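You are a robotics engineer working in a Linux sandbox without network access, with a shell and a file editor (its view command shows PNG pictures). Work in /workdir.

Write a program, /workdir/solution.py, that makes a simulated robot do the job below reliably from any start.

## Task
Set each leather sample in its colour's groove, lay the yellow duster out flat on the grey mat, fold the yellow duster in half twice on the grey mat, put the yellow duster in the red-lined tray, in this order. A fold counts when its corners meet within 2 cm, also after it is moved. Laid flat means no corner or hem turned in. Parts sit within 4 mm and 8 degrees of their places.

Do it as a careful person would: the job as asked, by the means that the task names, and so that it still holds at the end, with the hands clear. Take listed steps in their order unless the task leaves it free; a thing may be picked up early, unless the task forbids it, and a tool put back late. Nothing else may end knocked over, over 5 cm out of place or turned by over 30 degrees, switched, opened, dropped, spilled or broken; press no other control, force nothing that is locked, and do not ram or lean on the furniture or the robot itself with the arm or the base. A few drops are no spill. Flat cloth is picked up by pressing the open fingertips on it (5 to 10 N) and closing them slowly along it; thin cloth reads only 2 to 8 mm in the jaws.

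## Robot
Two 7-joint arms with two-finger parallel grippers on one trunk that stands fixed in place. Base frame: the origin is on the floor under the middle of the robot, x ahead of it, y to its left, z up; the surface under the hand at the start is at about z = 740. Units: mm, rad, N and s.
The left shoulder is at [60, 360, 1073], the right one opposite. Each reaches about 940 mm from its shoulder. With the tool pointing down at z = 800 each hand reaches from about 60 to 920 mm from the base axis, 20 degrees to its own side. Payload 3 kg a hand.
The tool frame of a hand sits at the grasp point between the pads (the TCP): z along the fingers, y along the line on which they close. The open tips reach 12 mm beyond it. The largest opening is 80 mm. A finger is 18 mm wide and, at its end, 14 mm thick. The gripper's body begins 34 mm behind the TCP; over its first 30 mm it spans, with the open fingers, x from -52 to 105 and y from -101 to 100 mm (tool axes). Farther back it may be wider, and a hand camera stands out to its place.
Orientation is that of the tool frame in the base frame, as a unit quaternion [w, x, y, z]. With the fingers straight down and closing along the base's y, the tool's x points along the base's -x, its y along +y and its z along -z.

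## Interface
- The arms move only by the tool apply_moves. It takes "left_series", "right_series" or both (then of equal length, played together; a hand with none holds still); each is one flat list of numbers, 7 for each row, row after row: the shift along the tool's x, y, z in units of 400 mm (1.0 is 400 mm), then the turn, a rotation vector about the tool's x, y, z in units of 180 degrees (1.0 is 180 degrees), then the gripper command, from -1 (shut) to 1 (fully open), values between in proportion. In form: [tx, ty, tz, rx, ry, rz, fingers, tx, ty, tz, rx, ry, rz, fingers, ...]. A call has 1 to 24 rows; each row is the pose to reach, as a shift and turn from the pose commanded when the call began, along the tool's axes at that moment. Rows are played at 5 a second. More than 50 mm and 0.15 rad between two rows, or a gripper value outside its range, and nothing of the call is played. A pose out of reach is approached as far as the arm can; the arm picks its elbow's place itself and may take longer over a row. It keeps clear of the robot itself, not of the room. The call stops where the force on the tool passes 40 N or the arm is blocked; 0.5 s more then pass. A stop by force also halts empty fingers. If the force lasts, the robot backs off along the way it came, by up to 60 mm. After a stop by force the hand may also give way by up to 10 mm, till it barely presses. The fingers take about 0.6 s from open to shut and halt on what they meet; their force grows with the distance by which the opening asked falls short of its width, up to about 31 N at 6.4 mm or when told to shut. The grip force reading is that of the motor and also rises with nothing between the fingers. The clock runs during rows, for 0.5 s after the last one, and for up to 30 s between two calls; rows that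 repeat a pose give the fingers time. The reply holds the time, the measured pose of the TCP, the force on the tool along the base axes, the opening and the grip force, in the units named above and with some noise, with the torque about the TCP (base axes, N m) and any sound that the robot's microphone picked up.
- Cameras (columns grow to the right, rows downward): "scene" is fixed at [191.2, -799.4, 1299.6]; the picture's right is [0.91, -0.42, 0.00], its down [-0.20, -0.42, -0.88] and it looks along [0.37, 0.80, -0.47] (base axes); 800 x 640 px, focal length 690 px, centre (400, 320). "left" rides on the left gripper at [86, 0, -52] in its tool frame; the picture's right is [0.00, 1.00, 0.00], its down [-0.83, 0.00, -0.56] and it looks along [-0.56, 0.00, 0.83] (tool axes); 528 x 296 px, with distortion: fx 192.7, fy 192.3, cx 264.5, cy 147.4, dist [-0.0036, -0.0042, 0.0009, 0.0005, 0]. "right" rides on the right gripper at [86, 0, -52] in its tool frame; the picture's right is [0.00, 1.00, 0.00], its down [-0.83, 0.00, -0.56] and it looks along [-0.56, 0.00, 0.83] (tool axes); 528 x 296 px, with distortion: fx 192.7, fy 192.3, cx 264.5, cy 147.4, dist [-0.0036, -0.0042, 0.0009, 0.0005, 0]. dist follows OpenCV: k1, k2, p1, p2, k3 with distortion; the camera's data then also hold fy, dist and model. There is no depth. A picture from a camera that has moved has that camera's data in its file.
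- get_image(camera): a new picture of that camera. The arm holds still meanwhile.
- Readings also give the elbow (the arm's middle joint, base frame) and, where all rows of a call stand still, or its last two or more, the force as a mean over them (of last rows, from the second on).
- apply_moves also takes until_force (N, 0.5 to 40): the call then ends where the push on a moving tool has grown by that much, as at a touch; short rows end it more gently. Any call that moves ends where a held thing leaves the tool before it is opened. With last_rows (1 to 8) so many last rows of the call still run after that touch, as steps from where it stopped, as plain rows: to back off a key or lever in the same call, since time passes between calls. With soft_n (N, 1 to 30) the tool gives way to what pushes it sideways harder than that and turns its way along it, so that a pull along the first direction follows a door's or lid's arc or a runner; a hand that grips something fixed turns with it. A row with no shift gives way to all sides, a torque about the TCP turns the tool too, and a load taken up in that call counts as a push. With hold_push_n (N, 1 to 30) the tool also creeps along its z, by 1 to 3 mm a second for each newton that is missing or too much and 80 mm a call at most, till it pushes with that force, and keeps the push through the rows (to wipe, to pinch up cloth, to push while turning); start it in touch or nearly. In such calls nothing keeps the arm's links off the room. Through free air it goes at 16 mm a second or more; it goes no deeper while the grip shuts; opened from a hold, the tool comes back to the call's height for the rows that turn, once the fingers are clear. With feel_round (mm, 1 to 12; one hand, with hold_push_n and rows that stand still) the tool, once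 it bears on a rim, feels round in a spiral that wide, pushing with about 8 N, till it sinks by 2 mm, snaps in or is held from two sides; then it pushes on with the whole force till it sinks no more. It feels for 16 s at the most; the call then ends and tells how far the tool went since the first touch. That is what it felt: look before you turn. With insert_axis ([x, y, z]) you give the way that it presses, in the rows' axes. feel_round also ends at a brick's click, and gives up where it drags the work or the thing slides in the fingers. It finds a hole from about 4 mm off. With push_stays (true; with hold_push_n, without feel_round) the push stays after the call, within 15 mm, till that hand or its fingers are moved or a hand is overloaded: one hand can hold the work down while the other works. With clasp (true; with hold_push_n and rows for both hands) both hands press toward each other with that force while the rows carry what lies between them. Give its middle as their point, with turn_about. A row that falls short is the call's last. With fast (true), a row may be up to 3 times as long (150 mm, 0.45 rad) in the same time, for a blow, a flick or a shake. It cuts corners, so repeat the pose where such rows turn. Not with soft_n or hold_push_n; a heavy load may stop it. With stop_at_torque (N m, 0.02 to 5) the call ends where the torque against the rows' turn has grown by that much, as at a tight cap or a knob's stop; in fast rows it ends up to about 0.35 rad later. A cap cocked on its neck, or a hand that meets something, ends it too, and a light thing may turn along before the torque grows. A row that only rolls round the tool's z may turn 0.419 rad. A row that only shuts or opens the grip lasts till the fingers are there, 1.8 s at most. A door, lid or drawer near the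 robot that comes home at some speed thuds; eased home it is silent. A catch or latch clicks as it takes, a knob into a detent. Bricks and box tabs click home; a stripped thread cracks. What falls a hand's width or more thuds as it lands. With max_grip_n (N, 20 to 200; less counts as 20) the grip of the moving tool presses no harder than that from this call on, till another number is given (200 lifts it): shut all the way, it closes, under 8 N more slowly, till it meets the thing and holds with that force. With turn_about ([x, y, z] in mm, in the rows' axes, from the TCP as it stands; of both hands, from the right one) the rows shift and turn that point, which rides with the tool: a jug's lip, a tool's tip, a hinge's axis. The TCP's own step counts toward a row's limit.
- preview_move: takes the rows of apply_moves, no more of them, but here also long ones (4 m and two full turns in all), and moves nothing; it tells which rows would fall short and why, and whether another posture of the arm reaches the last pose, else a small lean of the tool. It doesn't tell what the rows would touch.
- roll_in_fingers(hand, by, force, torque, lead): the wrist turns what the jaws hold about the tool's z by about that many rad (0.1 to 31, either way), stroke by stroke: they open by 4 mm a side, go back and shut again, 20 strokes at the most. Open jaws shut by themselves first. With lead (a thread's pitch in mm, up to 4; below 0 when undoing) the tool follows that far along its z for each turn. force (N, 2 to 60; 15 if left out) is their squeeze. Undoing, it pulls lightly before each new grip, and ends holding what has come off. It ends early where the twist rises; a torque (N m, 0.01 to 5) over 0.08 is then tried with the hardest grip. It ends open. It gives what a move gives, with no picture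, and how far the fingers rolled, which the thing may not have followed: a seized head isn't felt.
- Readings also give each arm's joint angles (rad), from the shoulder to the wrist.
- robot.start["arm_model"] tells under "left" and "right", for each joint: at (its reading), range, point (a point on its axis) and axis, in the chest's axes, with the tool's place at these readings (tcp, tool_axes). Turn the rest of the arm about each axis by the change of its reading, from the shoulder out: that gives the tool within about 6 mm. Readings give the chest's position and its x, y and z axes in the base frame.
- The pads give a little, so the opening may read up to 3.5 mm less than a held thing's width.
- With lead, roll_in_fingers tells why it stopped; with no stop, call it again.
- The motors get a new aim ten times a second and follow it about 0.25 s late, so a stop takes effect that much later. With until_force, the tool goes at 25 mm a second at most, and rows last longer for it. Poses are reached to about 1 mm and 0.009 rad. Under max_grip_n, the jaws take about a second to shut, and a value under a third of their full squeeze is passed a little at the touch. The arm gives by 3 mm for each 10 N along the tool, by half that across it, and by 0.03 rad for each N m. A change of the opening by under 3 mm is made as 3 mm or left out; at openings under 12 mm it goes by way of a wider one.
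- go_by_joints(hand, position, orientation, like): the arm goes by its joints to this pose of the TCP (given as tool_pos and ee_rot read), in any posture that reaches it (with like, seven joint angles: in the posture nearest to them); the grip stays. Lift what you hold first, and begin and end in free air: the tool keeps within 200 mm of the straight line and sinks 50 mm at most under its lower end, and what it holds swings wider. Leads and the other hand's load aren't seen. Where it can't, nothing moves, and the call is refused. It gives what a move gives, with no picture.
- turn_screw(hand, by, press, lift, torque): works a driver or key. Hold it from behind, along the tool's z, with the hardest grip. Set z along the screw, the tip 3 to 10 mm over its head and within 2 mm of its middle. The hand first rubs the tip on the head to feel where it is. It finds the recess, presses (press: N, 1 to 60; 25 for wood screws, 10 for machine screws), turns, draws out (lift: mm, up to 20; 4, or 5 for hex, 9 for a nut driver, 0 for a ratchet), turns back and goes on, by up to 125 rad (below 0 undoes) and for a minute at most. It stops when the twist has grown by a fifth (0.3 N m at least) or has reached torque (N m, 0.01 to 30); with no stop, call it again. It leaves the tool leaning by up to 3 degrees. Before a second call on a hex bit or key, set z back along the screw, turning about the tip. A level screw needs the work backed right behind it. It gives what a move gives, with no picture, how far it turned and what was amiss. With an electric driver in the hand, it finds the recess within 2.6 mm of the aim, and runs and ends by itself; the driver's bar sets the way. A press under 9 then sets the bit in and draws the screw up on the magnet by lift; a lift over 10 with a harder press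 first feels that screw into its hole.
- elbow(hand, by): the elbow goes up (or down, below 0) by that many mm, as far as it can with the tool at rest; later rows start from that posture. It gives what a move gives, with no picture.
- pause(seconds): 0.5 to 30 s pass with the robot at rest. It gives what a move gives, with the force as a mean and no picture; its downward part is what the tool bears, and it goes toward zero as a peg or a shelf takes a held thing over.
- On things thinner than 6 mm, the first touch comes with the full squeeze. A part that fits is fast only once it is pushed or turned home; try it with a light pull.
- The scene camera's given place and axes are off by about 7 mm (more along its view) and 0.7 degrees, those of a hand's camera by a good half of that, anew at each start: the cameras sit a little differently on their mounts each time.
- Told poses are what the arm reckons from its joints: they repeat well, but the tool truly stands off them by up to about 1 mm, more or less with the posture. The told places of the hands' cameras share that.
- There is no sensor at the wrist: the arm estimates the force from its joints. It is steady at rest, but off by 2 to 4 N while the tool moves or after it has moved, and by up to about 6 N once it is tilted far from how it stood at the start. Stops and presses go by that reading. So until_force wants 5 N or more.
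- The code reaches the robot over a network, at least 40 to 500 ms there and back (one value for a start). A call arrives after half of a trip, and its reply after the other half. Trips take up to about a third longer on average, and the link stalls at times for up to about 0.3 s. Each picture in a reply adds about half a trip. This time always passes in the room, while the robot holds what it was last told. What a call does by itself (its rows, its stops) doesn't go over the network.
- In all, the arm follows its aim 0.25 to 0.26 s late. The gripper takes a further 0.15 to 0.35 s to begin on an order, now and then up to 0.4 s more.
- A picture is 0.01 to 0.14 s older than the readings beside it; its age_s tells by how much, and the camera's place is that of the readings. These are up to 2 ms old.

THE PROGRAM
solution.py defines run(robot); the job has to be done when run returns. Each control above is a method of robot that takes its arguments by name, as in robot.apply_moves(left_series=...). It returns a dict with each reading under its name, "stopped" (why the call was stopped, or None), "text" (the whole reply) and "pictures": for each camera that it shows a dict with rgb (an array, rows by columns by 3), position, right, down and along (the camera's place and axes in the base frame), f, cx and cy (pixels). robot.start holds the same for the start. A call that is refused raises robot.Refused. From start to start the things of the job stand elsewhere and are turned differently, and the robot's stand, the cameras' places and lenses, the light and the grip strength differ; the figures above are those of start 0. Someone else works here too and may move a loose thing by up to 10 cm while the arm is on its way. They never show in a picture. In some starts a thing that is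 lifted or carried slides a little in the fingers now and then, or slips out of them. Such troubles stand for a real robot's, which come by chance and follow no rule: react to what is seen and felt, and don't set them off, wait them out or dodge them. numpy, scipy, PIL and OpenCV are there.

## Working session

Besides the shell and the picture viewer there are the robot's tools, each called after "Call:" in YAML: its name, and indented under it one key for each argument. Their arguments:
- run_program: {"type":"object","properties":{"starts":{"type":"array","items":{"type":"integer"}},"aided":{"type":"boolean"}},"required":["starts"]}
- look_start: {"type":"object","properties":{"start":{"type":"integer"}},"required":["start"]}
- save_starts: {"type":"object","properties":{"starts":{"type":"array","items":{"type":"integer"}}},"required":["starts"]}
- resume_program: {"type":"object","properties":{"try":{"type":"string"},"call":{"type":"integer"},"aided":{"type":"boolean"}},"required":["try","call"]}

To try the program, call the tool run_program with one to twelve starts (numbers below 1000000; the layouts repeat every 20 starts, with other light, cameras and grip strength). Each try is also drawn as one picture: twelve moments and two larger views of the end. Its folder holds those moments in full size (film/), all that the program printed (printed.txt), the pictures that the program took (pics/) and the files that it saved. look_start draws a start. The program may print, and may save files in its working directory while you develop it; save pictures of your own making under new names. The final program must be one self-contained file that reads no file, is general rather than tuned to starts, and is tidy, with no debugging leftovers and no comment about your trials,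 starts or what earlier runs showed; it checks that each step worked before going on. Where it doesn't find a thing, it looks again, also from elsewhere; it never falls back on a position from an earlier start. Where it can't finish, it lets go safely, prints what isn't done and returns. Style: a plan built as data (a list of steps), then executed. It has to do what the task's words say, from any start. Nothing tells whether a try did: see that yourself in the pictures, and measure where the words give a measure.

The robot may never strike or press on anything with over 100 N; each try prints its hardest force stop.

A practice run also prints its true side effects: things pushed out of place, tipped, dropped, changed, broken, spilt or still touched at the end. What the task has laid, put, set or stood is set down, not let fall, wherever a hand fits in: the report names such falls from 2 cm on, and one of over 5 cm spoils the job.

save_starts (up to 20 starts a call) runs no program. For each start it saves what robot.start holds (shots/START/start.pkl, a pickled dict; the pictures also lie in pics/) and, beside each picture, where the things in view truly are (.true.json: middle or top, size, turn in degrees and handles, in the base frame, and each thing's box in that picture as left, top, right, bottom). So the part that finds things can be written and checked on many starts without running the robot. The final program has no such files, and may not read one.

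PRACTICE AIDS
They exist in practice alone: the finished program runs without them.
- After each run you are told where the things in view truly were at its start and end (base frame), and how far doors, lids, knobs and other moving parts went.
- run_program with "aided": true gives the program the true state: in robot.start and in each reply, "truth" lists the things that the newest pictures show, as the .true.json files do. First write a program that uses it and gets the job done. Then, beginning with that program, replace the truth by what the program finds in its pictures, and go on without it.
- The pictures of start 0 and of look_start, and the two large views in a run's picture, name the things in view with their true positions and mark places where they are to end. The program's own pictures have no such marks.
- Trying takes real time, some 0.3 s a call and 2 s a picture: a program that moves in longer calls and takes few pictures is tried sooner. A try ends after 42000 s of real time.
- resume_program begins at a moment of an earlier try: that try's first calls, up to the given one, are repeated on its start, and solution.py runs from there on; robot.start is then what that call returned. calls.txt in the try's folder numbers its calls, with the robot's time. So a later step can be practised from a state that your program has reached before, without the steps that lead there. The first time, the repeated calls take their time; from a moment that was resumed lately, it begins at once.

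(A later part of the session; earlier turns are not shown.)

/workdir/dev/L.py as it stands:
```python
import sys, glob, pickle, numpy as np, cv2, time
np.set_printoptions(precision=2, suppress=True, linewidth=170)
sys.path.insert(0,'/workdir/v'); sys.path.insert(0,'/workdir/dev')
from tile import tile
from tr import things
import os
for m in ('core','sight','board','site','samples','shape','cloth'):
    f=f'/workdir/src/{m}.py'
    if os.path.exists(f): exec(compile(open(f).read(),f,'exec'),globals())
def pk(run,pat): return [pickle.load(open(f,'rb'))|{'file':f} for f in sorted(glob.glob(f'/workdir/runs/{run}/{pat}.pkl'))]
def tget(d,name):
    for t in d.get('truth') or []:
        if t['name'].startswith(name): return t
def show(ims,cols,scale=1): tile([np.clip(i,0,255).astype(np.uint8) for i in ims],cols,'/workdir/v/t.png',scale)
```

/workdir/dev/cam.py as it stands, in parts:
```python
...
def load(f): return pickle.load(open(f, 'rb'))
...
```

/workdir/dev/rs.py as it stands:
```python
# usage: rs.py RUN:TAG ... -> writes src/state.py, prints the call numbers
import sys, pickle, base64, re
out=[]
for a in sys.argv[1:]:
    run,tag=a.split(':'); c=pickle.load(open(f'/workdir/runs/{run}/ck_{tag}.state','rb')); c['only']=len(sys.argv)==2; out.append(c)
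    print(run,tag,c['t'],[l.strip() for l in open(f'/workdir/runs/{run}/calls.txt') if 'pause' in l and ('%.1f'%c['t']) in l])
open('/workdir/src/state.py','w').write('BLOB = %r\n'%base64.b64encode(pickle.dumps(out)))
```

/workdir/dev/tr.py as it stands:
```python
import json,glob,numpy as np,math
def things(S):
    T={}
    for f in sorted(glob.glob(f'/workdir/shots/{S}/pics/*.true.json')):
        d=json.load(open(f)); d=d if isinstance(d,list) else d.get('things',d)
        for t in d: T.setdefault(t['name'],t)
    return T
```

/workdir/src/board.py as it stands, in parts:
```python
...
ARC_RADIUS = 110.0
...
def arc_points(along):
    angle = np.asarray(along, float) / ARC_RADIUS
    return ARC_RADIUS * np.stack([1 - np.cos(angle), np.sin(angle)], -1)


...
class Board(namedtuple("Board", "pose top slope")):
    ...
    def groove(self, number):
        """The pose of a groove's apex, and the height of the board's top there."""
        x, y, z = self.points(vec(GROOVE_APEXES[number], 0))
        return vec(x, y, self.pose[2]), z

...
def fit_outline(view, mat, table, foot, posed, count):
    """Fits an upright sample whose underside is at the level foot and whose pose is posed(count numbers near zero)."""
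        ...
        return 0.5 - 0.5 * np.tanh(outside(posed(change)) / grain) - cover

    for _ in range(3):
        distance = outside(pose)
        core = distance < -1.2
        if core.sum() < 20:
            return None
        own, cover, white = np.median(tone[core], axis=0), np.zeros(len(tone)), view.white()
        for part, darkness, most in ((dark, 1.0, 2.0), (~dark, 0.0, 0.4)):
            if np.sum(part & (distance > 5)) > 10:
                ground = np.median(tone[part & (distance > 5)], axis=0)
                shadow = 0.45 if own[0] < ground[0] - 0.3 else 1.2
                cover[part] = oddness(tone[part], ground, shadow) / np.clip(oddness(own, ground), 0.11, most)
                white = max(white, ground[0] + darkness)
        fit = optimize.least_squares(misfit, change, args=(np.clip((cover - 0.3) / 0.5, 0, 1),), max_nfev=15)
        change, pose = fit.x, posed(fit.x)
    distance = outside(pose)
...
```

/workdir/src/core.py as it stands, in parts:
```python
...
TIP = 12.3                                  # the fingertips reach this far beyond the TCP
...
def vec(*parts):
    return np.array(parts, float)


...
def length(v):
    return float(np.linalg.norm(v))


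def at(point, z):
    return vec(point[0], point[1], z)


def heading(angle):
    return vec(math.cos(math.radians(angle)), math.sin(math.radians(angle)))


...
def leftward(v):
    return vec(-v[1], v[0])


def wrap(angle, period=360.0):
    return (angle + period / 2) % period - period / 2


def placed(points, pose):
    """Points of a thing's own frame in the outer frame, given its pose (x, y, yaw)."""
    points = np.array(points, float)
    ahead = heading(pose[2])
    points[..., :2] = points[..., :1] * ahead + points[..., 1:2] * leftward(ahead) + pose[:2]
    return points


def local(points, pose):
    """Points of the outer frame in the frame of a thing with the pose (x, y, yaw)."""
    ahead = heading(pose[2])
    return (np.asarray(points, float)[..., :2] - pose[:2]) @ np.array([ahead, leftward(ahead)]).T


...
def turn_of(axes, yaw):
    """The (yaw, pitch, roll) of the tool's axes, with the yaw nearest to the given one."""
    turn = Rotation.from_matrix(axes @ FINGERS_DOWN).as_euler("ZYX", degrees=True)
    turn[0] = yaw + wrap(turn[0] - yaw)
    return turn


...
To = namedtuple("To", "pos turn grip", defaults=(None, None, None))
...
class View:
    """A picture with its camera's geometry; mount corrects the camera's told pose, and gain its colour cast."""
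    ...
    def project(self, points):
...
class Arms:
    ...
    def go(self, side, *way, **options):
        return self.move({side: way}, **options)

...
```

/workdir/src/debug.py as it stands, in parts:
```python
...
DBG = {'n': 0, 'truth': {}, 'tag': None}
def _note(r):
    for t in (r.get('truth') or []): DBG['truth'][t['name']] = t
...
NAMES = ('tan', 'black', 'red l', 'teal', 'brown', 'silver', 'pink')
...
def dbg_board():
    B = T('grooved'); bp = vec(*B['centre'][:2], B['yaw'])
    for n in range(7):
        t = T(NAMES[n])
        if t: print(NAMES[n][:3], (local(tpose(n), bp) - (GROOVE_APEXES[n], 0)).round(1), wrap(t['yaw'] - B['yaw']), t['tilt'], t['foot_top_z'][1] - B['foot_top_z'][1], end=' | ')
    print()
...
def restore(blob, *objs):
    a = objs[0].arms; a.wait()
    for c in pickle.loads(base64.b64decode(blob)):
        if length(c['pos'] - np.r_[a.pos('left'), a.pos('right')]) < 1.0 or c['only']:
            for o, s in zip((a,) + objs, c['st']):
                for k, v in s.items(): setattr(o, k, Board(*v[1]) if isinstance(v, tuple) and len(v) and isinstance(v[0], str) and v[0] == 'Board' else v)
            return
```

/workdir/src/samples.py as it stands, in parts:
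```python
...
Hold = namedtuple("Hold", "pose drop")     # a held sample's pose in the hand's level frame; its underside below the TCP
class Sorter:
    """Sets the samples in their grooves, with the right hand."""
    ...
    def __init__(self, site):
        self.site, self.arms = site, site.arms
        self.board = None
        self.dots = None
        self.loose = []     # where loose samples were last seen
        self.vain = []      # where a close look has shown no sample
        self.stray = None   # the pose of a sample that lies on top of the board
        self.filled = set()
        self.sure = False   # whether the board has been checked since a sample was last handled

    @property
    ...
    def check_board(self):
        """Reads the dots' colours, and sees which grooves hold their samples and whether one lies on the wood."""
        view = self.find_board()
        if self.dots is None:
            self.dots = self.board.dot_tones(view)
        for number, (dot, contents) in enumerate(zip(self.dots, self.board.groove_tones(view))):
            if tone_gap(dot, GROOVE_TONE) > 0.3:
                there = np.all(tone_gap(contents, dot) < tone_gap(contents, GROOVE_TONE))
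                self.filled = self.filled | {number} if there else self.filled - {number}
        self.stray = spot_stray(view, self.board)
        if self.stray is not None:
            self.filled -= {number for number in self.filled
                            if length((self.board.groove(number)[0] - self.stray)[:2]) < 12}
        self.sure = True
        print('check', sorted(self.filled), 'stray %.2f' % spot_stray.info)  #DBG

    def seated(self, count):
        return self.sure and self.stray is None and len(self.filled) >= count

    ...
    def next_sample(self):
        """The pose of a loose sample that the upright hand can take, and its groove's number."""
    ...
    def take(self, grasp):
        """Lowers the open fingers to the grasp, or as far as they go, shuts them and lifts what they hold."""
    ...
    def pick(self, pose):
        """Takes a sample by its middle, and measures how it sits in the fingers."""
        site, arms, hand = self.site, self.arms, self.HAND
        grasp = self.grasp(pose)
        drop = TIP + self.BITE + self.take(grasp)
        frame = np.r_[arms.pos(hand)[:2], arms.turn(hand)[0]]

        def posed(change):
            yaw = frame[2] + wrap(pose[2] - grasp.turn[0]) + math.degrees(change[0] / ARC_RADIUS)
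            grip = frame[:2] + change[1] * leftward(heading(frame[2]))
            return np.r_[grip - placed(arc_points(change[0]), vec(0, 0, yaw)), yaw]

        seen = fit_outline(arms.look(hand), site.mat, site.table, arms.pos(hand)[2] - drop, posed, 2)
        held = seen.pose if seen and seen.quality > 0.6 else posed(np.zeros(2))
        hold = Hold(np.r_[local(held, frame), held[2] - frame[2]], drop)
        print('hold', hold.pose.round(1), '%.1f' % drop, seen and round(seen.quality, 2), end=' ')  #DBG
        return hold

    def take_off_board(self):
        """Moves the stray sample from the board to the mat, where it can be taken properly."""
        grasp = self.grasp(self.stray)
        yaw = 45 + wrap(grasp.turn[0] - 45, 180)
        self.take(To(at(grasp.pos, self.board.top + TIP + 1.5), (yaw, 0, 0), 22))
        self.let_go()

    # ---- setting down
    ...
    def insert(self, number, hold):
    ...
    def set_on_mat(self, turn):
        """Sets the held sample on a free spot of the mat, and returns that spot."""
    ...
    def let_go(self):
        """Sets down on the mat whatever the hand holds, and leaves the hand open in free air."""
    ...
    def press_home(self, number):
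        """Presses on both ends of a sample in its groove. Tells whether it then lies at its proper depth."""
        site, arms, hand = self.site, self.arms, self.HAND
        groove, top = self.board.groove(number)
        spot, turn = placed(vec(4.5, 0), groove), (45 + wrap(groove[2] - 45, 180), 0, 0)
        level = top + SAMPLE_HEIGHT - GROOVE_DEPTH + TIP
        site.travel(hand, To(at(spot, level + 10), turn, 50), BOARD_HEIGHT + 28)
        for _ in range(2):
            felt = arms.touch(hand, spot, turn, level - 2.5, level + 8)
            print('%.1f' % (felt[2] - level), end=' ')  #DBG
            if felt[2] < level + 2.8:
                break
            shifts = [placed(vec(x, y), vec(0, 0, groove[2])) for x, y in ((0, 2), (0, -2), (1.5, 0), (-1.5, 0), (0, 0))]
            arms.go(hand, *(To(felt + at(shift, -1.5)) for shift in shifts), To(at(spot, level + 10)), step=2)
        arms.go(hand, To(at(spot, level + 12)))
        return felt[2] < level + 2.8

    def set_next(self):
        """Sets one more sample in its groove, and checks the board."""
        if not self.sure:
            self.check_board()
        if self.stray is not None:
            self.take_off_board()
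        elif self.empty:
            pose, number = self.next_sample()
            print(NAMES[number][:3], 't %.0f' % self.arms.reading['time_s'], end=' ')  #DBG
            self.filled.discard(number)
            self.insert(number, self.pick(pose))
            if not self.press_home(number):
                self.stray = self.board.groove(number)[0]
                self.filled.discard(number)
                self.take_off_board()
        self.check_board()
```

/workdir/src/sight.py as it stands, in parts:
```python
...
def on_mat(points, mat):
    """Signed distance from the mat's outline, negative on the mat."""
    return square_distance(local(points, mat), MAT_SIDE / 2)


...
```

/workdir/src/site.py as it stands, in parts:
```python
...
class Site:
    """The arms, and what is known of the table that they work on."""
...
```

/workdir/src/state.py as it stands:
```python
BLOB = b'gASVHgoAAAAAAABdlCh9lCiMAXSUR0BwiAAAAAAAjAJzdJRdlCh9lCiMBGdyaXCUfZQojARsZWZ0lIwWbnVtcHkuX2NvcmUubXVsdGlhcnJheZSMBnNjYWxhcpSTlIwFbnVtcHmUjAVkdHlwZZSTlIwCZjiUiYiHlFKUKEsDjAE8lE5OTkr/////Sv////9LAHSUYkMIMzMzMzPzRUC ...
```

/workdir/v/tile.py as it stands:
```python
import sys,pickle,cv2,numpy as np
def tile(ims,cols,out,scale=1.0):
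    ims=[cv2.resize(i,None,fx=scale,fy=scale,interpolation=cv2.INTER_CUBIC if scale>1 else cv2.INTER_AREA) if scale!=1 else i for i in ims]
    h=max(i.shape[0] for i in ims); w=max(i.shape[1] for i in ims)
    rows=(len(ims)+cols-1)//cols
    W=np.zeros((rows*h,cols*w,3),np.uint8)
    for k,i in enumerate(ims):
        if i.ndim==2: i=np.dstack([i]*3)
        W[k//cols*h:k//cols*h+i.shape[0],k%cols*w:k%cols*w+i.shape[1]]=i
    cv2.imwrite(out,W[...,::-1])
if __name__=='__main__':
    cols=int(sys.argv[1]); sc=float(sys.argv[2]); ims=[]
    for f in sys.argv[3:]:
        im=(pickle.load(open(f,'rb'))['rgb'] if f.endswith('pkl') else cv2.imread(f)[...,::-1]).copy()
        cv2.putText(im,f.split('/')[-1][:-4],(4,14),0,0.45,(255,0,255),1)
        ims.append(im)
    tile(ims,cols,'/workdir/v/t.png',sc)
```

Call:
run_program:
  starts: [6,17,11,19]
  aided: true

```text
start 6: the program ran to its end; ended at 426 s after 195 calls; force stops 0; side effects: none; picture: runs/038_start6/film.png
truly, at the start (base frame, mm): grooved sample board middle [345.0, -317.0, 748.0], turned -80.0 degrees; tan leather sample middle [697.0, -302.0, 745.0], turned 176.0 degrees; black leather sample middle [543.0, -418.0, 745.0], turned -80.0 degrees; red leather sample middle [642.0, -485.0, 745.0], turned -106.0 degrees; teal leather sample middle [505.0, -327.0, 745.0], turned -99.0 degrees; brown studded leather sample middle [439.0, -485.0, 745.0], turned -79.0 degrees; silver glitter leather sample middle [499.0, -376.0, 745.0], turned -85.0 degrees; pink glitter leather sample middle [604.0, -336.0, 745.0], turned -35.0 degrees; yellow duster middle [638.0, 241.0, 757.0], its own corners [[724.0, 275.0, 741.0], [723.0, 190.0, 741.0], [563.0, 280.0, 741.0], [645.0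, 333.0, 741.0]], 22% lying open; grey mat top [467.0, -90.0, 742.0], turned 90.0 degrees; cloth tray top [387.0, 206.0, 744.0], turned -91.0 degrees; red-lined tray middle [387.0, 206.0, 752.0], turned -91.0 degrees; sample leaflet middle [816.0, -305.0, 873.0], turned -90.0 degrees
truly, at the end (base frame, mm): grooved sample board middle [345.0, -317.0, 748.0], turned -80.0 degrees; tan leather sample middle [332.0, -243.0, 756.0], turned -80.0 degrees; black leather sample middle [337.0, -268.0, 755.0], turned -80.0 degrees; red leather sample middle [341.0, -293.0, 755.0], turned -80.0 degrees; teal leather sample middle [345.0, -318.0, 755.0], turned -80.0 degrees; brown studded leather sample middle [350.0, -342.0, 754.0], turned -80.0 degrees; silver glitter leather sample middle [354.0, -367.0, 754.0], turned -80.0 degrees; pink glitter leather sample middle [358.0, -391.0, 753.0], turned -81.0 degrees; yellow duster middle [638.0, 241.0, 757.0], its own corners [[724.0, 275.0, 741.0], [723.0, 190.0, 741.0], [563.0, 280.0, 741.0], [645.0, 333.0, 741.0]], 22% lying open; grey mat top [467.0, -90.0, 742.0], turned 90.0 degrees; cloth tray top [387.0, 206.0, 744.0], turned -91.0 degrees; folded teal t-shirt middle [423.0, -652.0, 771.0], turned -89.0 degrees; folded teal t-shirt middle [426.0, -648.0, 750.0], turned -91.0 degrees; red-lined tray middle [387.0, 206.0, 752.0], turned -91.0 degrees; blue-lined tray middle [632.0, -655.0, 750.0], turned -90.0 degrees; pink tin middle [407.0, -855.0, 755.0], turned -90.0 degrees
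left [-5.1  4.6  2.4 -0.6 -0.  -0.3] 754.4 right [-4.6  2.   2.4  0.  -0.3 -0.3] 754.1 mat err [-0.22 -0.62] 739.95
check [] stray 0.01
seen 7 2 [ 720.14 -302.79    0.  ]
tea t 74 took -0.0 6.2 hold [ -2.5  -0.6 -88.7] 16.3 0.96 aim 1.38 [0.1 0.4 0.1] 213 218 short 0.5 w 6.2 0.1 check [3] stray 0.01
sil t 114 took -0.0 6.4 hold [ -0.5  -0.3 -89.7] 16.3 0.94 aim 1.04 [ 0.2 -0.3 -0. ] 156 167 short -0.9 w 6.4 0.3 check [3, 5] stray 0.00
bro t 153 took 0.5 6.4 hold [ -0.6  -0.8 -89.7] 16.8 0.95 aim 1.20 [ 0.3 -0.4 -0. ] 150 155 short 0.5 w 6.4 0.3 untwist [-0.634, -0.035, 0.789, 2.613, 0.026, 0.953, -0.038] [0.089, -0.024, 0.065, 2.613, -0.003, 0.953, -0.017] None
check [3, 4, 5] stray 0.01
bla t 189 took 0.2 6.4 hold [  0.   -0.5 -90. ] 16.6 0.96 aim 1.35 [ 0.8 -0.2  0.1] 120 123 short 0.9 w 6.4 0.2 untwist [1.775, 0.817, -1.557, 2.545, 0.796, 1.265, -0.654] [0.305, -0.021, -0.15, 2.609, -0.014, 0.955, -0.014] None
check [1, 3, 4, 5] stray 0.02
pin t 233 took 0.8 6.4 hold [ -0.4  -0.5 -89.8] 17.1 0.97 aim 0.89 [ 0.2  0.1 -0. ] 58 64 short 0.3 w 6.4 0.3 check [1, 3, 4, 5, 6] stray 0.01
red t 272 took 0.8 6.2 hold [ -0.6  -0.5 -89.7] 17.1 0.97 aim 1.28 [ 0.4 -0.3 -0.1] 61 62 short 0.1 w 6.2 0.2 untwist [-0.616, -0.037, 0.777, 2.613, 0.028, 0.956, -0.031] [0.005, -0.028, 0.152, 2.613, 0.002, 0.956, -0.012] None
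check [1, 2, 3, 4, 5, 6] stray 0.02
rake [-9.    2.13] 19.029089999826404 [-20.49  -0.14   7.68]
rake [-9.    1.75] 17.192056520655655 [-19.89  -0.36  -0.32]
fetch [ 86.57  -0.98 -15.97] 13.59791612845045 took 0.1 6.4 tan t 384 took -0.4 6.4 hold [ -0.8  -0.4 -89.6] 15.9 0.98 aim 1.14 [ 0.2  0.  -0.1] 29 30 short -0.1 w 6.4 -0.0 check [0, 1, 2, 3, 4, 5, 6] stray 0.03
tan [-0.7  0. ] 0.0 1 5.0 | bla [-0.2  0.6] 0.0 1 4.0 | red [0.1 0.2] 0.0 1 4.0 | tea [ 0.4 -0.2] 0.0 1 4.0 | bro [-0.1  0.6] 0.0 1 3.0 | sil [0.2 0.2] 0.0 1 3.0 | pin [-0.5  0. ] -1.0 1 3.0 | 
422.5 337.634135723114

start 17: the program ran to its end; ended at 429 s after 210 calls; force stops 0; side effects: none; picture: runs/038_start17/film.png
truly, at the start (base frame, mm): grooved sample board middle [455.0, -207.0, 748.0], turned 109.0 degrees; tan leather sample middle [721.0, -305.0, 745.0], turned -86.0 degrees; black leather sample middle [648.0, -363.0, 745.0], turned 3.0 degrees; red leather sample middle [727.0, -351.0, 745.0], turned -96.0 degrees; teal leather sample middle [716.0, -422.0, 745.0], turned -35.0 degrees; brown studded leather sample middle [557.0, -373.0, 745.0], turned -47.0 degrees; silver glitter leather sample middle [623.0, -258.0, 745.0], turned -69.0 degrees; pink glitter leather sample middle [785.0, -119.0, 745.0], turned 3.0 degrees; yellow duster middle [738.0, 325.0, 758.0], its own corners [[808.0, 362.0, 741.0], [824.0, 292.0, 745.0], [664.0, 362.0, 741.0], [753.0, 414.0, 741.0]], 22% lying open; grey mat top [567.0, 10.0, 742.0], turned 90.0 degrees; cloth tray top [481.0, 327.0, 744.0], turned -85.0 degrees; red-lined tray middle [481.0, 327.0, 752.0], turned -85.0 degrees; folded teal t-shirt middle [523.0, -552.0, 771.0], turned -89.0 degrees; folded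 teal t-shirt middle [526.0, -548.0, 750.0], turned -91.0 degrees
truly, at the end (base frame, mm): grooved sample board middle [455.0, -206.0, 748.0], turned 109.0 degrees; tan leather sample middle [480.0, -276.0, 754.0], turned 109.0 degrees; black leather sample middle [472.0, -253.0, 754.0], turned 110.0 degrees; red leather sample middle [465.0, -230.0, 754.0], turned 110.0 degrees; teal leather sample middle [455.0, -206.0, 755.0], turned 109.0 degrees; brown studded leather sample middle [448.0, -182.0, 755.0], turned 110.0 degrees; silver glitter leather sample middle [440.0, -158.0, 755.0], turned 110.0 degrees; pink glitter leather sample middle [432.0, -135.0, 756.0], turned 110.0 degrees; yellow duster middle [738.0, 325.0, 758.0], its own corners [[808.0, 362.0, 741.0], [824.0, 292.0, 745.0], [664.0, 362.0, 741.0], [753.0, 414.0, 741.0]], 22% lying open; grey mat top [567.0, 10.0, 742.0], turned 90.0 degrees; cloth tray top [481.0, 327.0, 744.0], turned -85.0 degrees; folded teal t-shirt middle [523.0, -552.0, 771.0], turned -89.0 degrees; red-lined tray middle [481.0, 327.0, 752.0], turned -85.0 degrees; folded teal t-shirt middle [526.0, -548.0, 750.0], turned -91.0 degrees; pink tin middle [507.0, -755.0, 755.0], turned -90.0 degrees; blue-lined tray middle [732.0, -555.0, 750.0], turned -90.0 degrees
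left [ 0.7  0.3 -0.8  0.3  0.1 -0.1] 754.1 right [ 2.4 -5.7  4.8 -0.1 -0.1 -0.3] 753.7 mat err [-0.11 -0.14] 739.6000000000001
check [] stray 0.02
seen 7 2 [ 830.83 -192.41    1.  ]
bla t 82 took -0.6 5.6 hold [-1.  -0.4 89.5] 15.7 0.96 aim 1.07 [ 0.1 -0.2  0. ] 148 158 short 0.0 w 5.6 0.2 check [1] stray 0.02
tan t 118 took -0.1 5.6 hold [-1.3 -0.7 89.3] 16.2 0.98 aim 0.90 [ 0.5 -0.2 -0.1] 114 120 short -0.3 w 5.6 0.1 check [0, 1] stray 0.03
red t 156 took -0.5 5.6 hold [-1.7 -0.5 89.1] 15.8 0.97 aim 1.10 [ 0.5 -0.5  0.1] 109 114 short -0.0 w 5.6 0.2 check [0, 1, 2] stray 0.03
fetch [ 92.3    0.25 -11.  ] 10.772242733817478 took -0.2 5.8 pin t 221 took 0.1 5.6 hold [-2.7 -0.7 88.6] 16.4 0.96 aim 0.94 [ 0.5 -0.9 -0.2] 100 102 short -0.5 w 5.6 -0.2 check [0, 1, 2, 6] stray 0.03
fetch [22.04  0.    0.  ] 183.57724364007302 took -0.9 6.3 sil t 278 took 0.5 6.1 hold [-2.6 -0.2 88.6] 16.8 0.91 aim 1.09 [ 0.2 -0.9 -0.1] 75 77 short 0.8 w 6.1 -0.1 check [0, 1, 2, 5, 6] stray 0.03
fetch [42.93  0.    0.  ] 226.8182853059847 took -0.4 6.1 bro t 340 took 0.1 5.6 hold [-1.8 -0.7 89. ] 16.4 0.96 aim 1.09 [ 0.4 -0.5 -0. ] 46 48 short 0.6 w 5.6 0.9 check [0, 1, 2, 4, 5, 6] stray 0.02
fetch [54.66  0.    0.  ] 59.8086974338856 took 0.2 5.6 tea t 396 took -0.7 5.6 hold [-0.2 -0.3 89.9] 15.6 0.9 aim 1.03 [ 0.7 -0.3  0.1] 23 23 short 0.3 w 5.6 0.5 check [0, 1, 2, 3, 4, 5, 6] stray 0.06
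tan [ 0.1 -0.8] 0.0 1 3.0 | bla [-0.6 -0.8] 1.0 1 3.0 | red [-1.5 -1.7] 1.0 1 4.0 | tea [-0.6 -0. ] 0.0 1 4.0 | bro [-0.6 -1.3] 1.0 1 4.0 | sil [-0.3 -1.5] 1.0 1 5.0 | pin [-1.  -1.4] 1.0 1 5.0 | 
425.3 342.875360250473

start 11: the program ran to its end; ended at 369 s after 189 calls; force stops 0; side effects: none; picture: runs/038_start11/film.png
truly, at the start (base frame, mm): grooved sample board middle [393.0, -356.0, 746.0], turned -93.0 degrees; tan leather sample middle [653.0, -246.0, 747.0], turned 10.0 degrees; black leather sample middle [545.0, -410.0, 745.0], turned -144.0 degrees; red leather sample middle [683.0, -371.0, 745.0], turned 88.0 degrees; teal leather sample middle [573.0, -249.0, 746.0], turned -123.0 degrees; brown studded leather sample middle [655.0, -443.0, 745.0], turned -78.0 degrees; silver glitter leather sample middle [602.0, -327.0, 745.0], turned -103.0 degrees; pink glitter leather sample middle [742.0, -276.0, 745.0], turned 170.0 degrees; yellow duster middle [680.0, 304.0, 756.0], its own corners [[787.0, 345.0, 741.0], [780.0, 276.0, 757.0], [591.0, 284.0, 741.0], [663.0, 391.0, 742.0]], 27% lying open; grey mat top [517.0, -40.0, 742.0], turned 90.0 degrees; cloth tray top [418.0, 291.0, 744.0], turned -90.0 degrees; sample leaflet middle [871.0, -258.0, 873.0], turned -89.0 degrees; folded teal t-shirt middle [473.0, -602.0, 771.0], turned -89.0 degrees; red-lined tray middle [418.0, 291.0, 752.0], turned -90.0 degrees; folded teal t-shirt middle [476.0, -598.0, 750.0], turned -91.0 degrees; blue-lined tray middle [682.0, -605.0, 750.0], turned -90.0 degrees
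truly, at the end (base frame, mm): grooved sample board middle [394.0, -353.0, 746.0], turned -93.0 degrees; tan leather sample middle [398.0, -279.0, 753.0], turned -93.0 degrees; black leather sample middle [396.0, -303.0, 753.0], turned -94.0 degrees; red leather sample middle [396.0, -329.0, 753.0], turned -94.0 degrees; teal leather sample middle [393.0, -353.0, 753.0], turned -93.0 degrees; brown studded leather sample middle [393.0, -378.0, 753.0], turned -93.0 degrees; silver glitter leather sample middle [392.0, -404.0, 753.0], turned -94.0 degrees; pink glitter leather sample middle [389.0, -429.0, 753.0], turned -93.0 degrees; yellow duster middle [680.0, 304.0, 756.0], its own corners [[787.0, 345.0, 741.0], [780.0, 276.0, 757.0], [591.0, 284.0, 741.0], [663.0, 391.0, 742.0]], 27% lying open; grey mat top [517.0, -40.0, 742.0], turned 90.0 degrees; cloth tray top [418.0, 291.0, 744.0], turned -90.0 degrees; folded teal t-shirt middle [473.0, -602.0, 771.0], turned -89.0 degrees; red-lined tray middle [418.0, 291.0, 752.0], turned -90.0 degrees; folded teal t-shirt middle [476.0, -598.0, 750.0], turned -91.0 degrees; blue-lined tray middle [682.0, -605.0, 750.0], turned -90.0 degrees; pink tin middle [457.0, -805.0, 755.0], turned -90.0 degrees
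left [ 1.2 -2.3  1.9  0.  -0.1 -0.3] 754.4 right [-0.2 -0.4 -6.1 -0.1 -0.1  0.2] 754.3 mat err [-0.25 -0.03] 740.05
check [] stray 0.03
seen 7 2 [ 775.66 -252.28    0.5 ]
bla t 77 took -0.6 6.0 hold [ -0.2   0.2 -89.9] 15.7 0.97 aim 1.33 [0.3 0.6 0. ] 190 203 short 0.2 w 6.0 -0.2 check [1] stray 0.07
sil t 111 took 0.2 5.2 hold [  0.4   0.4 -90.2] 16.5 0.94 aim 1.22 [-0.4  0.4  0.1] 162 174 short -0.3 w 5.2 -0.3 check [1, 5] stray 0.04
tea t 140 took -0.3 5.2 hold [  0.6  -0.2 -90.3] 16.0 0.89 aim 1.39 [-0.2  0.6  0.1] 137 146 short 0.6 w 5.2 -0.2 untwist [-0.874, 0.145, 0.862, 2.459, -0.105, 0.997, 0.136] [-0.016, 0.096, 0.01, 2.457, 0.026, 0.997, 0.031] None
check [1, 3, 5] stray 0.04
bro t 172 took -0.2 5.2 hold [ -0.4   0.2 -89.8] 16.1 0.96 aim 1.29 [-0.2  0.5  0. ] 113 118 short -0.3 w 5.2 0.3 check [1, 3, 4, 5] stray 0.06
tan t 204 took 0.4 5.2 hold [ -1.4  -0.1 -89.3] 16.7 0.98 aim 1.27 [ 0.   0.6 -0.1] 86 87 short 0.4 w 5.2 -0.1 check [0, 1, 3, 4, 5] stray 0.07
red t 239 took 0.1 6.0 hold [  0.2   0.7 -90.1] 16.4 0.96 aim 1.31 [0.  0.4 0.1] 58 59 short 0.7 w 6.0 -0.1 check [0, 1, 2, 3, 4, 5] stray 0.07
rake [-14.05 -22.47] 14.311428237652486 [-16.35  -0.5   -0.22]
fetch [ 87.46  -0.87 -15.98] 14.643471281016538 took -0.5 6.2 pin t 328 took 0.3 6.0 hold [ -2.2   0.3 -88.9] 16.6 0.97 aim 1.10 [-0.1  0.4 -0.2] 31 31 short 0.6 w 6.0 -0.4 untwist [-0.82, 0.133, 0.81, 2.461, -0.077, 0.991, 0.12] [-0.009, 0.094, 0.005, 2.459, 0.028, 0.99, 0.038] None
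check [0, 1, 2, 3, 4, 5, 6] stray 0.06
tan [0.3 0.1] 0.0 0 5.0 | bla [-0.6 -0.5] -1.0 0 5.0 | red [0.3 0.8] -1.0 0 5.0 | tea [-0.5 -1. ] 0.0 0 5.0 | bro [-0.6  0.3] 0.0 0 5.0 | sil [0.4 0.7] -1.0 0 5.0 | pin [ 0.6 -1. ] 0.0 0 5.0 | 
364.5 293.2114624977112

start 19: the program ran to its end; ended at 464 s after 229 calls; force stops 0; side effects: none; picture: runs/038_start19/film.png
truly, at the start (base frame, mm): grooved sample board middle [427.0, -250.0, 746.0], turned -98.0 degrees; tan leather sample middle [675.0, -212.0, 745.0], turned 105.0 degrees; black leather sample middle [698.0, -359.0, 745.0], turned 58.0 degrees; red leather sample middle [689.0, -291.0, 745.0], turned -81.0 degrees; teal leather sample middle [613.0, -159.0, 745.0], turned 106.0 degrees; brown studded leather sample middle [565.0, -338.0, 745.0], turned -81.0 degrees; silver glitter leather sample middle [566.0, -271.0, 745.0], turned 40.0 degrees; pink glitter leather sample middle [727.0, -108.0, 745.0], turned 171.0 degrees; yellow duster middle [675.0, 364.0, 755.0], its own corners [[762.0, 412.0, 741.0], [770.0, 327.0, 747.0], [592.0, 359.0, 741.0], [661.0, 453.0, 741.0]], 28% lying open; grey mat top [517.0, 60.0, 742.0], turned 90.0 degrees; cloth tray top [439.0, 370.0, 744.0], turned -90.0 degrees; red-lined tray middle [439.0, 370.0, 752.0], turned -90.0 degrees; sample leaflet middle [870.0, -121.0, 873.0], turned -86.0 degrees; folded teal t-shirt middle [473.0, -502.0, 771.0], turned -89.0 degrees; folded teal t-shirt middle [476.0, -498.0, 750.0], turned -91.0 degrees
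truly, at the end (base frame, mm): grooved sample board middle [427.0, -243.0, 746.0], turned -97.0 degrees; tan leather sample middle [435.0, -169.0, 753.0], turned -97.0 degrees; black leather sample middle [432.0, -194.0, 753.0], turned -97.0 degrees; red leather sample middle [429.0, -218.0, 753.0], turned -97.0 degrees; teal leather sample middle [422.0, -241.0, 755.0], turned -94.0 degrees; brown studded leather sample middle [422.0, -268.0, 753.0], turned -97.0 degrees; silver glitter leather sample middle [420.0, -293.0, 753.0], turned -97.0 degrees; pink glitter leather sample middle [417.0, -318.0, 753.0], turned -97.0 degrees; yellow duster middle [675.0, 364.0, 755.0], its own corners [[762.0, 412.0, 741.0], [770.0, 327.0, 747.0], [592.0, 359.0, 741.0], [661.0, 453.0, 741.0]], 28% lying open; grey mat top [517.0, 60.0, 742.0], turned 90.0 degrees; cloth tray top [439.0, 370.0, 744.0], turned -90.0 degrees; folded teal t-shirt middle [473.0, -502.0, 771.0], turned -89.0 degrees; folded teal t-shirt middle [476.0, -498.0, 750.0], turned -91.0 degrees; red-lined tray middle [439.0, 370.0, 752.0], turned -90.0 degrees; pink tin middle [457.0, -705.0, 755.0], turned -90.0 degrees; blue-lined tray middle [682.0, -505.0, 750.0], turned -90.0 degrees
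left [ 4.3  4.3  3.7 -0.4  0.1  0.4] 754.5 right [ 2.4 -0.5  6.3  0.2 -0.2 -0.2] 754.5 mat err [0.   0.31] 740.2
check [] stray 0.01
seen 7 2 [ 776.01 -130.11    4.  ]
sil t 83 took 0.4 5.3 hold [  1.   -0.5 -90.5] 16.7 0.87 aim 1.21 [0.1 0.4 0. ] 176 183 short 0.2 w 5.3 -0.3 check [5] stray 0.01
bro t 116 took 0.1 5.3 hold [  0.5   0.3 -90.2] 16.4 0.95 aim 1.28 [ 0.1  0.3 -0.1] 158 162 short 0.3 w 5.3 -0.1 check [4, 5] stray 0.02
red t 147 took -0.1 5.3 hold [ -0.7   0.7 -89.7] 16.2 0.95 aim 1.29 [0.2 0.2 0. ] 129 141 short 1.2 w 5.3 -0.3 check [2, 4, 5] stray 0.03
bla t 181 took -0.5 5.3 hold [  0.3   0.2 -90.1] 15.8 0.97 aim 1.13 [ 0.6  0.3 -0.1] 96 102 short -0.0 w 5.3 -0.1 check [1, 2, 4, 5] stray 0.03
fetch [ 81.64  -3.51 -15.62] 15.164599770498583 took 0.9 0.0 HITCH the fingers did not close on the sample
check [1, 2, 4, 5] stray 0.03
fetch [16.61  0.    0.  ] 142.29178487646115 took 0.8 5.9 tea t 264 took -0.3 5.3 hold [  3.9  -0.1 -92. ] 16.0 0.94 aim 1.17 [ 0.4  0.5 -0. ] 75 77 short 1.6 w 5.3 4.5 4.3 took 3.5 0.0 HITCH the fingers did not close on the sample
check [1, 2, 3, 4, 5] stray 0.09
fetch [15.44  0.    0.  ] 85.78643123149105 took 0.8 5.3 tan t 335 took 0.1 5.9 hold [ -0.8   0.5 -89.6] 16.4 0.98 aim 1.06 [ 0.   0.5 -0.2] 40 42 short 0.4 w 5.9 -1.1 check [0, 1, 2, 3, 4, 5] stray 0.06
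seen 1 2 [ 776.01 -130.11    4.  ]
fetch [ 84.43  -2.73 -15.77] 12.408397423195929 took -1.0 5.0 pin t 411 took 0.2 5.3 hold [ -0.8   0.1 -89.6] 16.5 0.96 aim 0.95 [ 0.2  0.2 -0.1] 27 27 short -0.2 w 5.3 0.4 check [0, 1, 2, 4, 5, 6] stray 0.30
took 3.3 0.0 HITCH the fingers did not close on the sample
check [0, 1, 2, 3, 4, 5, 6] stray 0.05
untwist [-0.492, 0.253, 0.702, 2.321, -0.035, 1.007, 0.374] [0.216, 0.194, -0.005, 2.318, 0.154, 1.014, 0.232] None
check [0, 1, 2, 3, 4, 5, 6] stray 0.05
tan [-0.  -1.1] 0.0 0 5.0 | bla [ 0.2 -1. ] 0.0 0 5.0 | red [-0.7 -1.1] 0.0 0 5.0 | tea [-2.  -5.4] 3.0 29 11.0 | bro [-0.2 -1.9] 0.0 0 5.0 | sil [-0.1 -0.9] 0.0 0 5.0 | pin [ 0.1 -0.8] 0.0 0 5.0 | 
459.2 380.51345324516296
```

```bash
cd /workdir/dev; cat > t31.py <<'E'
from L import *
NM=('tan','black','red l','teal','brown','silver','pink')
ims=[]; E=[]
for run in sorted(x.split('/')[-1] for x in glob.glob('/workdir/runs/03[48]_*')):
    st=pickle.load(open(f"/workdir/runs/{run}/ck_s0.state",'rb'))['st']
    mat=st[1]['mat']; table=st[1]['table']; out=[]
    for d in pk(run,'*_pick'):
        v=View(d,d['mount'],d['gain']); r=d['reading']; h=vec(*r['right_tool_pos'])
        n=max((n for n in range(7) if tget(d,NM[n])),key=lambda n:tget(d,NM[n])['centre'][2]); t=tget(d,NM[n])
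        w,x,y,z=r['right_ee_rot']; yaw=turn_of(Rotation.from_quat([x,y,z,w]).as_matrix(),45)[0]
        frame=np.r_[h[:2],yaw]; p=np.r_[placed(vec(-3.3,0),vec(*t['centre'][:2],t['yaw'])),t['yaw']]
        off=90*np.sign(wrap(t['yaw']-yaw))
        def posed(c):
            yy=frame[2]+off+math.degrees(c[0]/ARC_RADIUS); g=frame[:2]+c[1]*leftward(heading(frame[2]))
            return np.r_[g-placed(arc_points(c[0]),vec(0,0,yy)),yy]
        f=fit_outline(v,mat,table,h[2]-16.3,posed,2)
        tx=local(p,frame)[0]; e=local(f.pose,frame)[0]-tx; m=on_mat(h,mat)<0
        out.append('%s%s %.1f/%.1f'%(NM[n][:3],'M' if m else '',tx,e)); E.append((m,tx,e))
        if abs(e)>2.2:
            im=d['rgb'].copy()
            for pose,c in ((p,(0,255,0)),(f.pose,(255,0,0))):
                for q in v.project(np.c_[placed(arc_points(np.linspace(-43,43,9)),pose),np.full(9,h[2]-6.3)]): cv2.circle(im,tuple(int(round(k)) for k in q),1,c,-1)
            ims.append(cv2.resize(im[110:,170:360],None,fx=2,fy=2))
    print(run,*out,sep='  ')
E=np.array(E)
for m in (0,1): print(m,E[E[:,0]==m,1:].mean(0),E[E[:,0]==m,1:].std(0))
if ims: show(ims[:4],4)
E
python3 t31.py
```

```text
034_start17  sil -1.3/0.8  bro 1.1/-0.4  bla -1.2/0.4  tan -1.0/0.7  red -1.8/0.1  tea 1.2/-0.9
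034_start4  sil -0.7/0.3  bla -1.3/1.0  bro -1.0/1.0  tea -1.3/0.4  red -1.2/1.2  tan -1.3/0.1  pin -1.4/0.6
034_start6  tea -1.4/-0.5  sil -0.2/-0.1  bro -0.1/-0.3  bla -1.0/0.1  pin -0.3/-0.1  red -0.8/-0.3  tanM -2.4/1.9
034_start8  tea -0.3/-0.7  sil -0.7/0.2  bla -0.7/0.6  pin -0.4/0.7  tan -0.7/0.3  bro 0.4/-0.2  red -1.5/1.2
038_start11  bla -0.4/0.6  sil 1.1/-0.8  tea -1.0/1.9  bro -0.1/-0.1  tan -1.1/-0.4  red -0.4/0.6  pinM -1.9/-0.4
038_start17  bla -1.4/1.0  tan -1.1/-0.0  red -1.9/0.5  pinM -1.1/-1.7  silM -0.3/-2.6  broM -0.3/-1.5  teaM -0.6/0.5
038_start19  sil 1.3/-0.7  bro -0.3/0.8  red -1.5/0.8  bla -0.4/1.0  teaM -0.8/4.8  tanM -1.1/0.3  pinM -0.0/-0.9
038_start6  tea -2.1/-0.3  sil 0.0/-0.4  bro -1.0/-0.0  bla -0.6/0.5  pin -0.4/-0.5  red 0.2/-1.2  tanM -1.0/0.5
0 [-0.67  0.21] [0.79 0.64]
1 [-0.97  0.09] [0.7  2.02]
```

View /workdir/v/t.png

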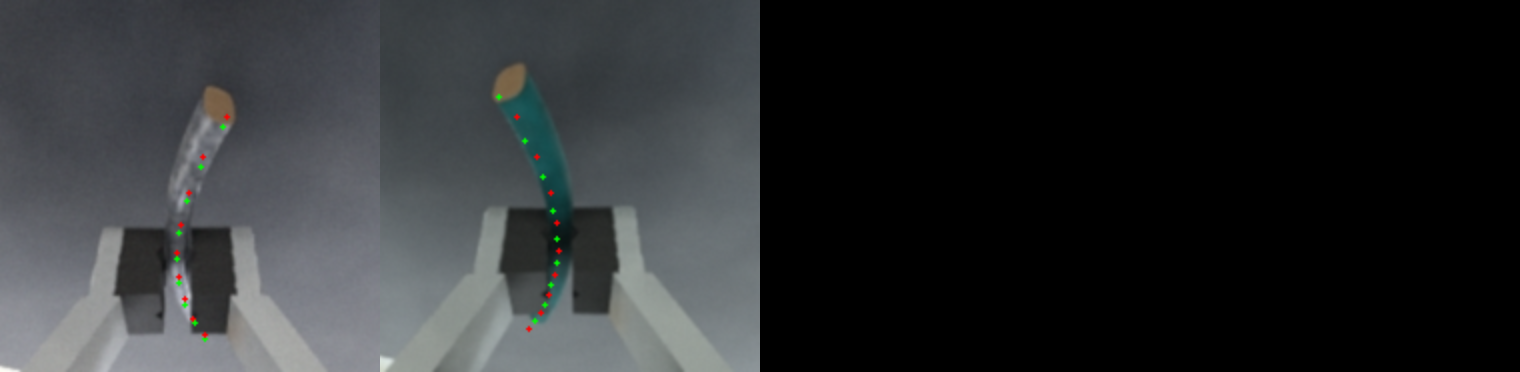

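```bash
cd /workdir/src; python3 - <<'E'
s=open('board.py').read()
s=s.replace('''((dark, 1.0, 2.0), (~dark, 0.0, 0.4))''','''((dark, 1.0, 2.0 if foot < table + 10 else 0.4), (~dark, 0.0, 0.4))''')
open('board.py','w').write(s)
s=open('samples.py').read()
s=s.replace('''        hold = Hold(np.r_[local(held, frame), held[2] - frame[2]], drop)
''','''        # A shift of a millimetre or two may as well be the picture's error; a larger one is a slip.
        held -= (held - posed(np.zeros(2))) * np.clip((4 - length((held - frame)[:2])) / 4, 0, 0.45)
        hold = Hold(np.r_[local(held, frame), held[2] - frame[2]], drop)
''')
s=s.replace("(yaw, 0, 0), 22))","(yaw, 0, 0), 14))")
s=s.replace('''        self.filled = set()
''','''        self.filled = set()
        self.pressed = set()    # the filled grooves whose samples have been felt to lie deep enough
''')
s=s.replace('''        self.sure = True
''','''        self.pressed &= self.filled
        self.sure = True
''')
s=s.replace("self.stray is None and len(self.filled) >= count","self.stray is None and len(self.pressed) >= count")
a=s.index('    def set_next(')
s=s[:a]+'''    def set_next(self):
        """Sets one more sample in its groove, and checks it by touch and by sight."""
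        if not self.sure:
            self.check_board()
        if self.stray is not None:
            self.take_off_board(self.stray)
        elif self.empty and self.filled == self.pressed:
            pose, number = self.next_sample()
            print(NAMES[number][:3], 't %.0f' % self.arms.reading['time_s'], end=' ')  #DBG
            self.filled.discard(number)
            self.pressed.discard(number)
            self.insert(number, self.pick(pose))
        for number in self.filled - self.pressed:
            if self.press_home(number):
                self.pressed.add(number)
            else:
                self.take_off_board(self.board.groove(number)[0])
        self.check_board()
'''
s=s.replace('''    def take_off_board(self):
        """Moves the stray sample from the board to the mat, where it can be taken properly."""
        grasp = self.grasp(self.stray)
        yaw = 45 + wrap(grasp.turn[0] - 45, 180)
        self.take(To(at(grasp.pos, self.board.top + TIP + 1.5), (yaw, 0, 0), 14))
        self.let_go()
''','''    def take_off_board(self, pose):
        """Moves a sample that lies badly on the board to the mat, where it can be taken properly."""
        turn = (45 + wrap(pose[2] + 45, 180), 0, 0)
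        self.take(To(at(pose, self.board.top + TIP + 1.5), turn, 14))
        self.loose.append(np.r_[self.set_on_mat(turn), pose[2]])
''')
s=s.replace('''            arms.go(hand, *(To(felt + at(shift, -1.5)) for shift in shifts), To(at(spot, level + 10)), step=2)''','''            arms.go(hand, *(To(felt + at(shift, -1)) for shift in shifts), To(at(spot, level + 10)), step=2)
            self.sure = False''')
open('samples.py','w').write(s)
E
cd ../dev; python3 t31.py | tail -7; python3 rs.py 038_start19:s6; grep -c . ../runs/038_start19/calls.txt; ls ../runs/038_start19/*.state
```

```text
034_start8  tea -0.3/-0.7  sil -0.7/0.2  bla -0.7/0.6  pin -0.4/0.7  tan -0.7/0.3  bro 0.4/-0.2  red -1.5/1.2
038_start11  bla -0.4/0.6  sil 1.1/-0.8  tea -1.0/1.9  bro -0.1/-0.1  tan -1.1/-0.4  red -0.4/0.6  pinM -1.9/-0.8
038_start17  bla -1.4/1.0  tan -1.1/-0.0  red -1.9/0.5  pinM -1.1/-1.8  silM -0.3/-2.6  broM -0.3/-1.9  teaM -0.6/-1.6
038_start19  sil 1.3/-0.7  bro -0.3/0.8  red -1.5/0.8  bla -0.4/1.0  teaM -0.8/-1.0  tanM -1.1/-0.9  pinM -0.0/-1.3
038_start6  tea -2.1/-0.3  sil 0.0/-0.4  bro -1.0/-0.0  bla -0.6/0.5  pin -0.4/-0.5  red 0.2/-1.2  tanM -1.0/-0.8
0 [-0.67  0.21] [0.79 0.64]
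1 [-0.97 -1.2 ] [0.7  0.86]
038_start19 s6 370.2 ['183 370.2 s pause']
229
../runs/038_start19/ck_done.state
../runs/038_start19/ck_s0.state
../runs/038_start19/ck_s1.state
../runs/038_start19/ck_s2.state
../runs/038_start19/ck_s3.state
../runs/038_start19/ck_s4.state
../runs/038_start19/ck_s5.state
../runs/038_start19/ck_s6.state
../runs/038_start19/ck_s7.state
../runs/038_start19/ck_s8.state
../runs/038_start19/ck_s9.state
```

```bash
cd /workdir/src; cat > x3.py <<'E'
def run(robot):
    _note(robot.start)
    site = Site(robot); so = Sorter(site)
    restore(BLOB, site, so); a = site.arms
    so.pressed = so.filled - {3}
    for n in range(4):
        if so.seated(7): break
        try: so.set_next()
        except Hitch as e:
            print('HITCH', e); so.let_go()
    dbg_board()
    print(site.arms.reading['time_s'], _time.time() - _T0)
E
./build.sh core.py sight.py board.py site.py samples.py shape.py debug.py state.py x3.py
```

```text
built
```

Call:
resume_program:
  try: "038_start19"
  call: 183
  aided: true

```text
start 19: the program ran to its end; ended at 540 s after 78 calls; force stops 0; side effects: none; picture: runs/039_start19/film.png
truly, at the start (base frame, mm): grooved sample board middle [427.0, -250.0, 746.0], turned -98.0 degrees; tan leather sample middle [675.0, -212.0, 745.0], turned 105.0 degrees; black leather sample middle [698.0, -359.0, 745.0], turned 58.0 degrees; red leather sample middle [689.0, -291.0, 745.0], turned -81.0 degrees; teal leather sample middle [613.0, -159.0, 745.0], turned 106.0 degrees; brown studded leather sample middle [565.0, -338.0, 745.0], turned -81.0 degrees; silver glitter leather sample middle [566.0, -271.0, 745.0], turned 40.0 degrees; pink glitter leather sample middle [727.0,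 -108.0, 745.0], turned 171.0 degrees; yellow duster middle [675.0, 364.0, 755.0], its own corners [[762.0, 412.0, 741.0], [770.0, 327.0, 747.0], [592.0, 359.0, 741.0], [661.0, 453.0, 741.0]], 28% lying open; grey mat top [517.0, 60.0, 742.0], turned 90.0 degrees; cloth tray top [439.0, 370.0, 744.0], turned -90.0 degrees; red-lined tray middle [439.0, 370.0, 752.0], turned -90.0 degrees; sample leaflet middle [870.0, -121.0, 873.0], turned -86.0 degrees; folded teal t-shirt middle [473.0, -502.0, 771.0], turned -89.0 degrees; folded teal t-shirt middle [476.0, -498.0, 750.0], turned -91.0 degrees
truly, at the end (base frame, mm): grooved sample board middle [424.0, -247.0, 746.0], turned -97.0 degrees; tan leather sample middle [432.0, -173.0, 753.0], turned -96.0 degrees; black leather sample middle [429.0, -198.0, 753.0], turned -97.0 degrees; red leather sample middle [427.0, -222.0, 753.0], turned -97.0 degrees; teal leather sample middle [424.0, -247.0, 753.0], turned -97.0 degrees; brown studded leather sample middle [420.0, -272.0, 753.0], turned -96.0 degrees; silver glitter leather sample middle [418.0, -297.0, 753.0], turned -97.0 degrees; pink glitter leather sample middle [415.0, -321.0, 753.0], turned -96.0 degrees; yellow duster middle [675.0, 364.0, 755.0], its own corners [[762.0, 412.0, 741.0], [770.0, 327.0, 747.0], [592.0, 359.0, 741.0], [661.0, 453.0, 741.0]], 28% lying open; grey mat top [517.0, 60.0, 742.0], turned 90.0 degrees; cloth tray top [439.0, 370.0, 744.0], turned -90.0 degrees; folded teal t-shirt middle [473.0, -502.0, 771.0], turned -89.0 degrees; folded teal t-shirt middle [476.0, -498.0, 750.0], turned -91.0 degrees; red-lined tray middle [439.0, 370.0, 752.0], turned -90.0 degrees; blue-lined tray middle [682.0, -505.0, 750.0], turned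 -90.0 degrees; sample leaflet middle [870.0, -121.0, 873.0], turned -86.0 degrees
4.2 4.0 took 0.2 5.3 check [0, 1, 2, 4, 5] stray 0.02
tea t 411 took -0.2 5.3 hold [ -1.    0.5 -89.5] 16.1 0.88 aim 1.25 [-0.4  0.4  0.3] 52 54 short 0.2 w 5.3 -1.0 check [0, 1, 2, 3, 4, 5] stray 0.02
seen 1 2 [ 776.01 -130.11    4.  ]
fetch [ 84.47  -2.72 -15.77] 12.437551464158062 took -0.4 0.0 HITCH the fingers did not close on the sample
check [0, 1, 2, 3, 4, 5] stray 0.03
seen 1 2 [ 776.01 -130.11    4.  ]
fetch [ 86.87  -2.04 -15.87] 8.383716762659262 took -0.3 5.3 pin t 511 took 0.3 5.3 hold [ -1.7   0.3 -89.1] 16.6 0.91 aim 0.98 [0.2 0.6 0.1] 29 29 short 0.9 w 5.3 0.3 check [0, 1, 2, 3, 4, 5, 6] stray 0.03
tan [-0.  -1.1] 1.0 0 5.0 | bla [ 0.2 -1. ] 0.0 0 5.0 | red [-0.8 -0.1] 0.0 0 5.0 | tea [-0.6 -0. ] 0.0 0 5.0 | bro [-0.3 -1. ] 1.0 0 5.0 | sil [-0.2  0.1] 0.0 0 5.0 | pin [-1.1  0. ] 1.0 0 5.0 | 
539.6 364.44708824157715
```

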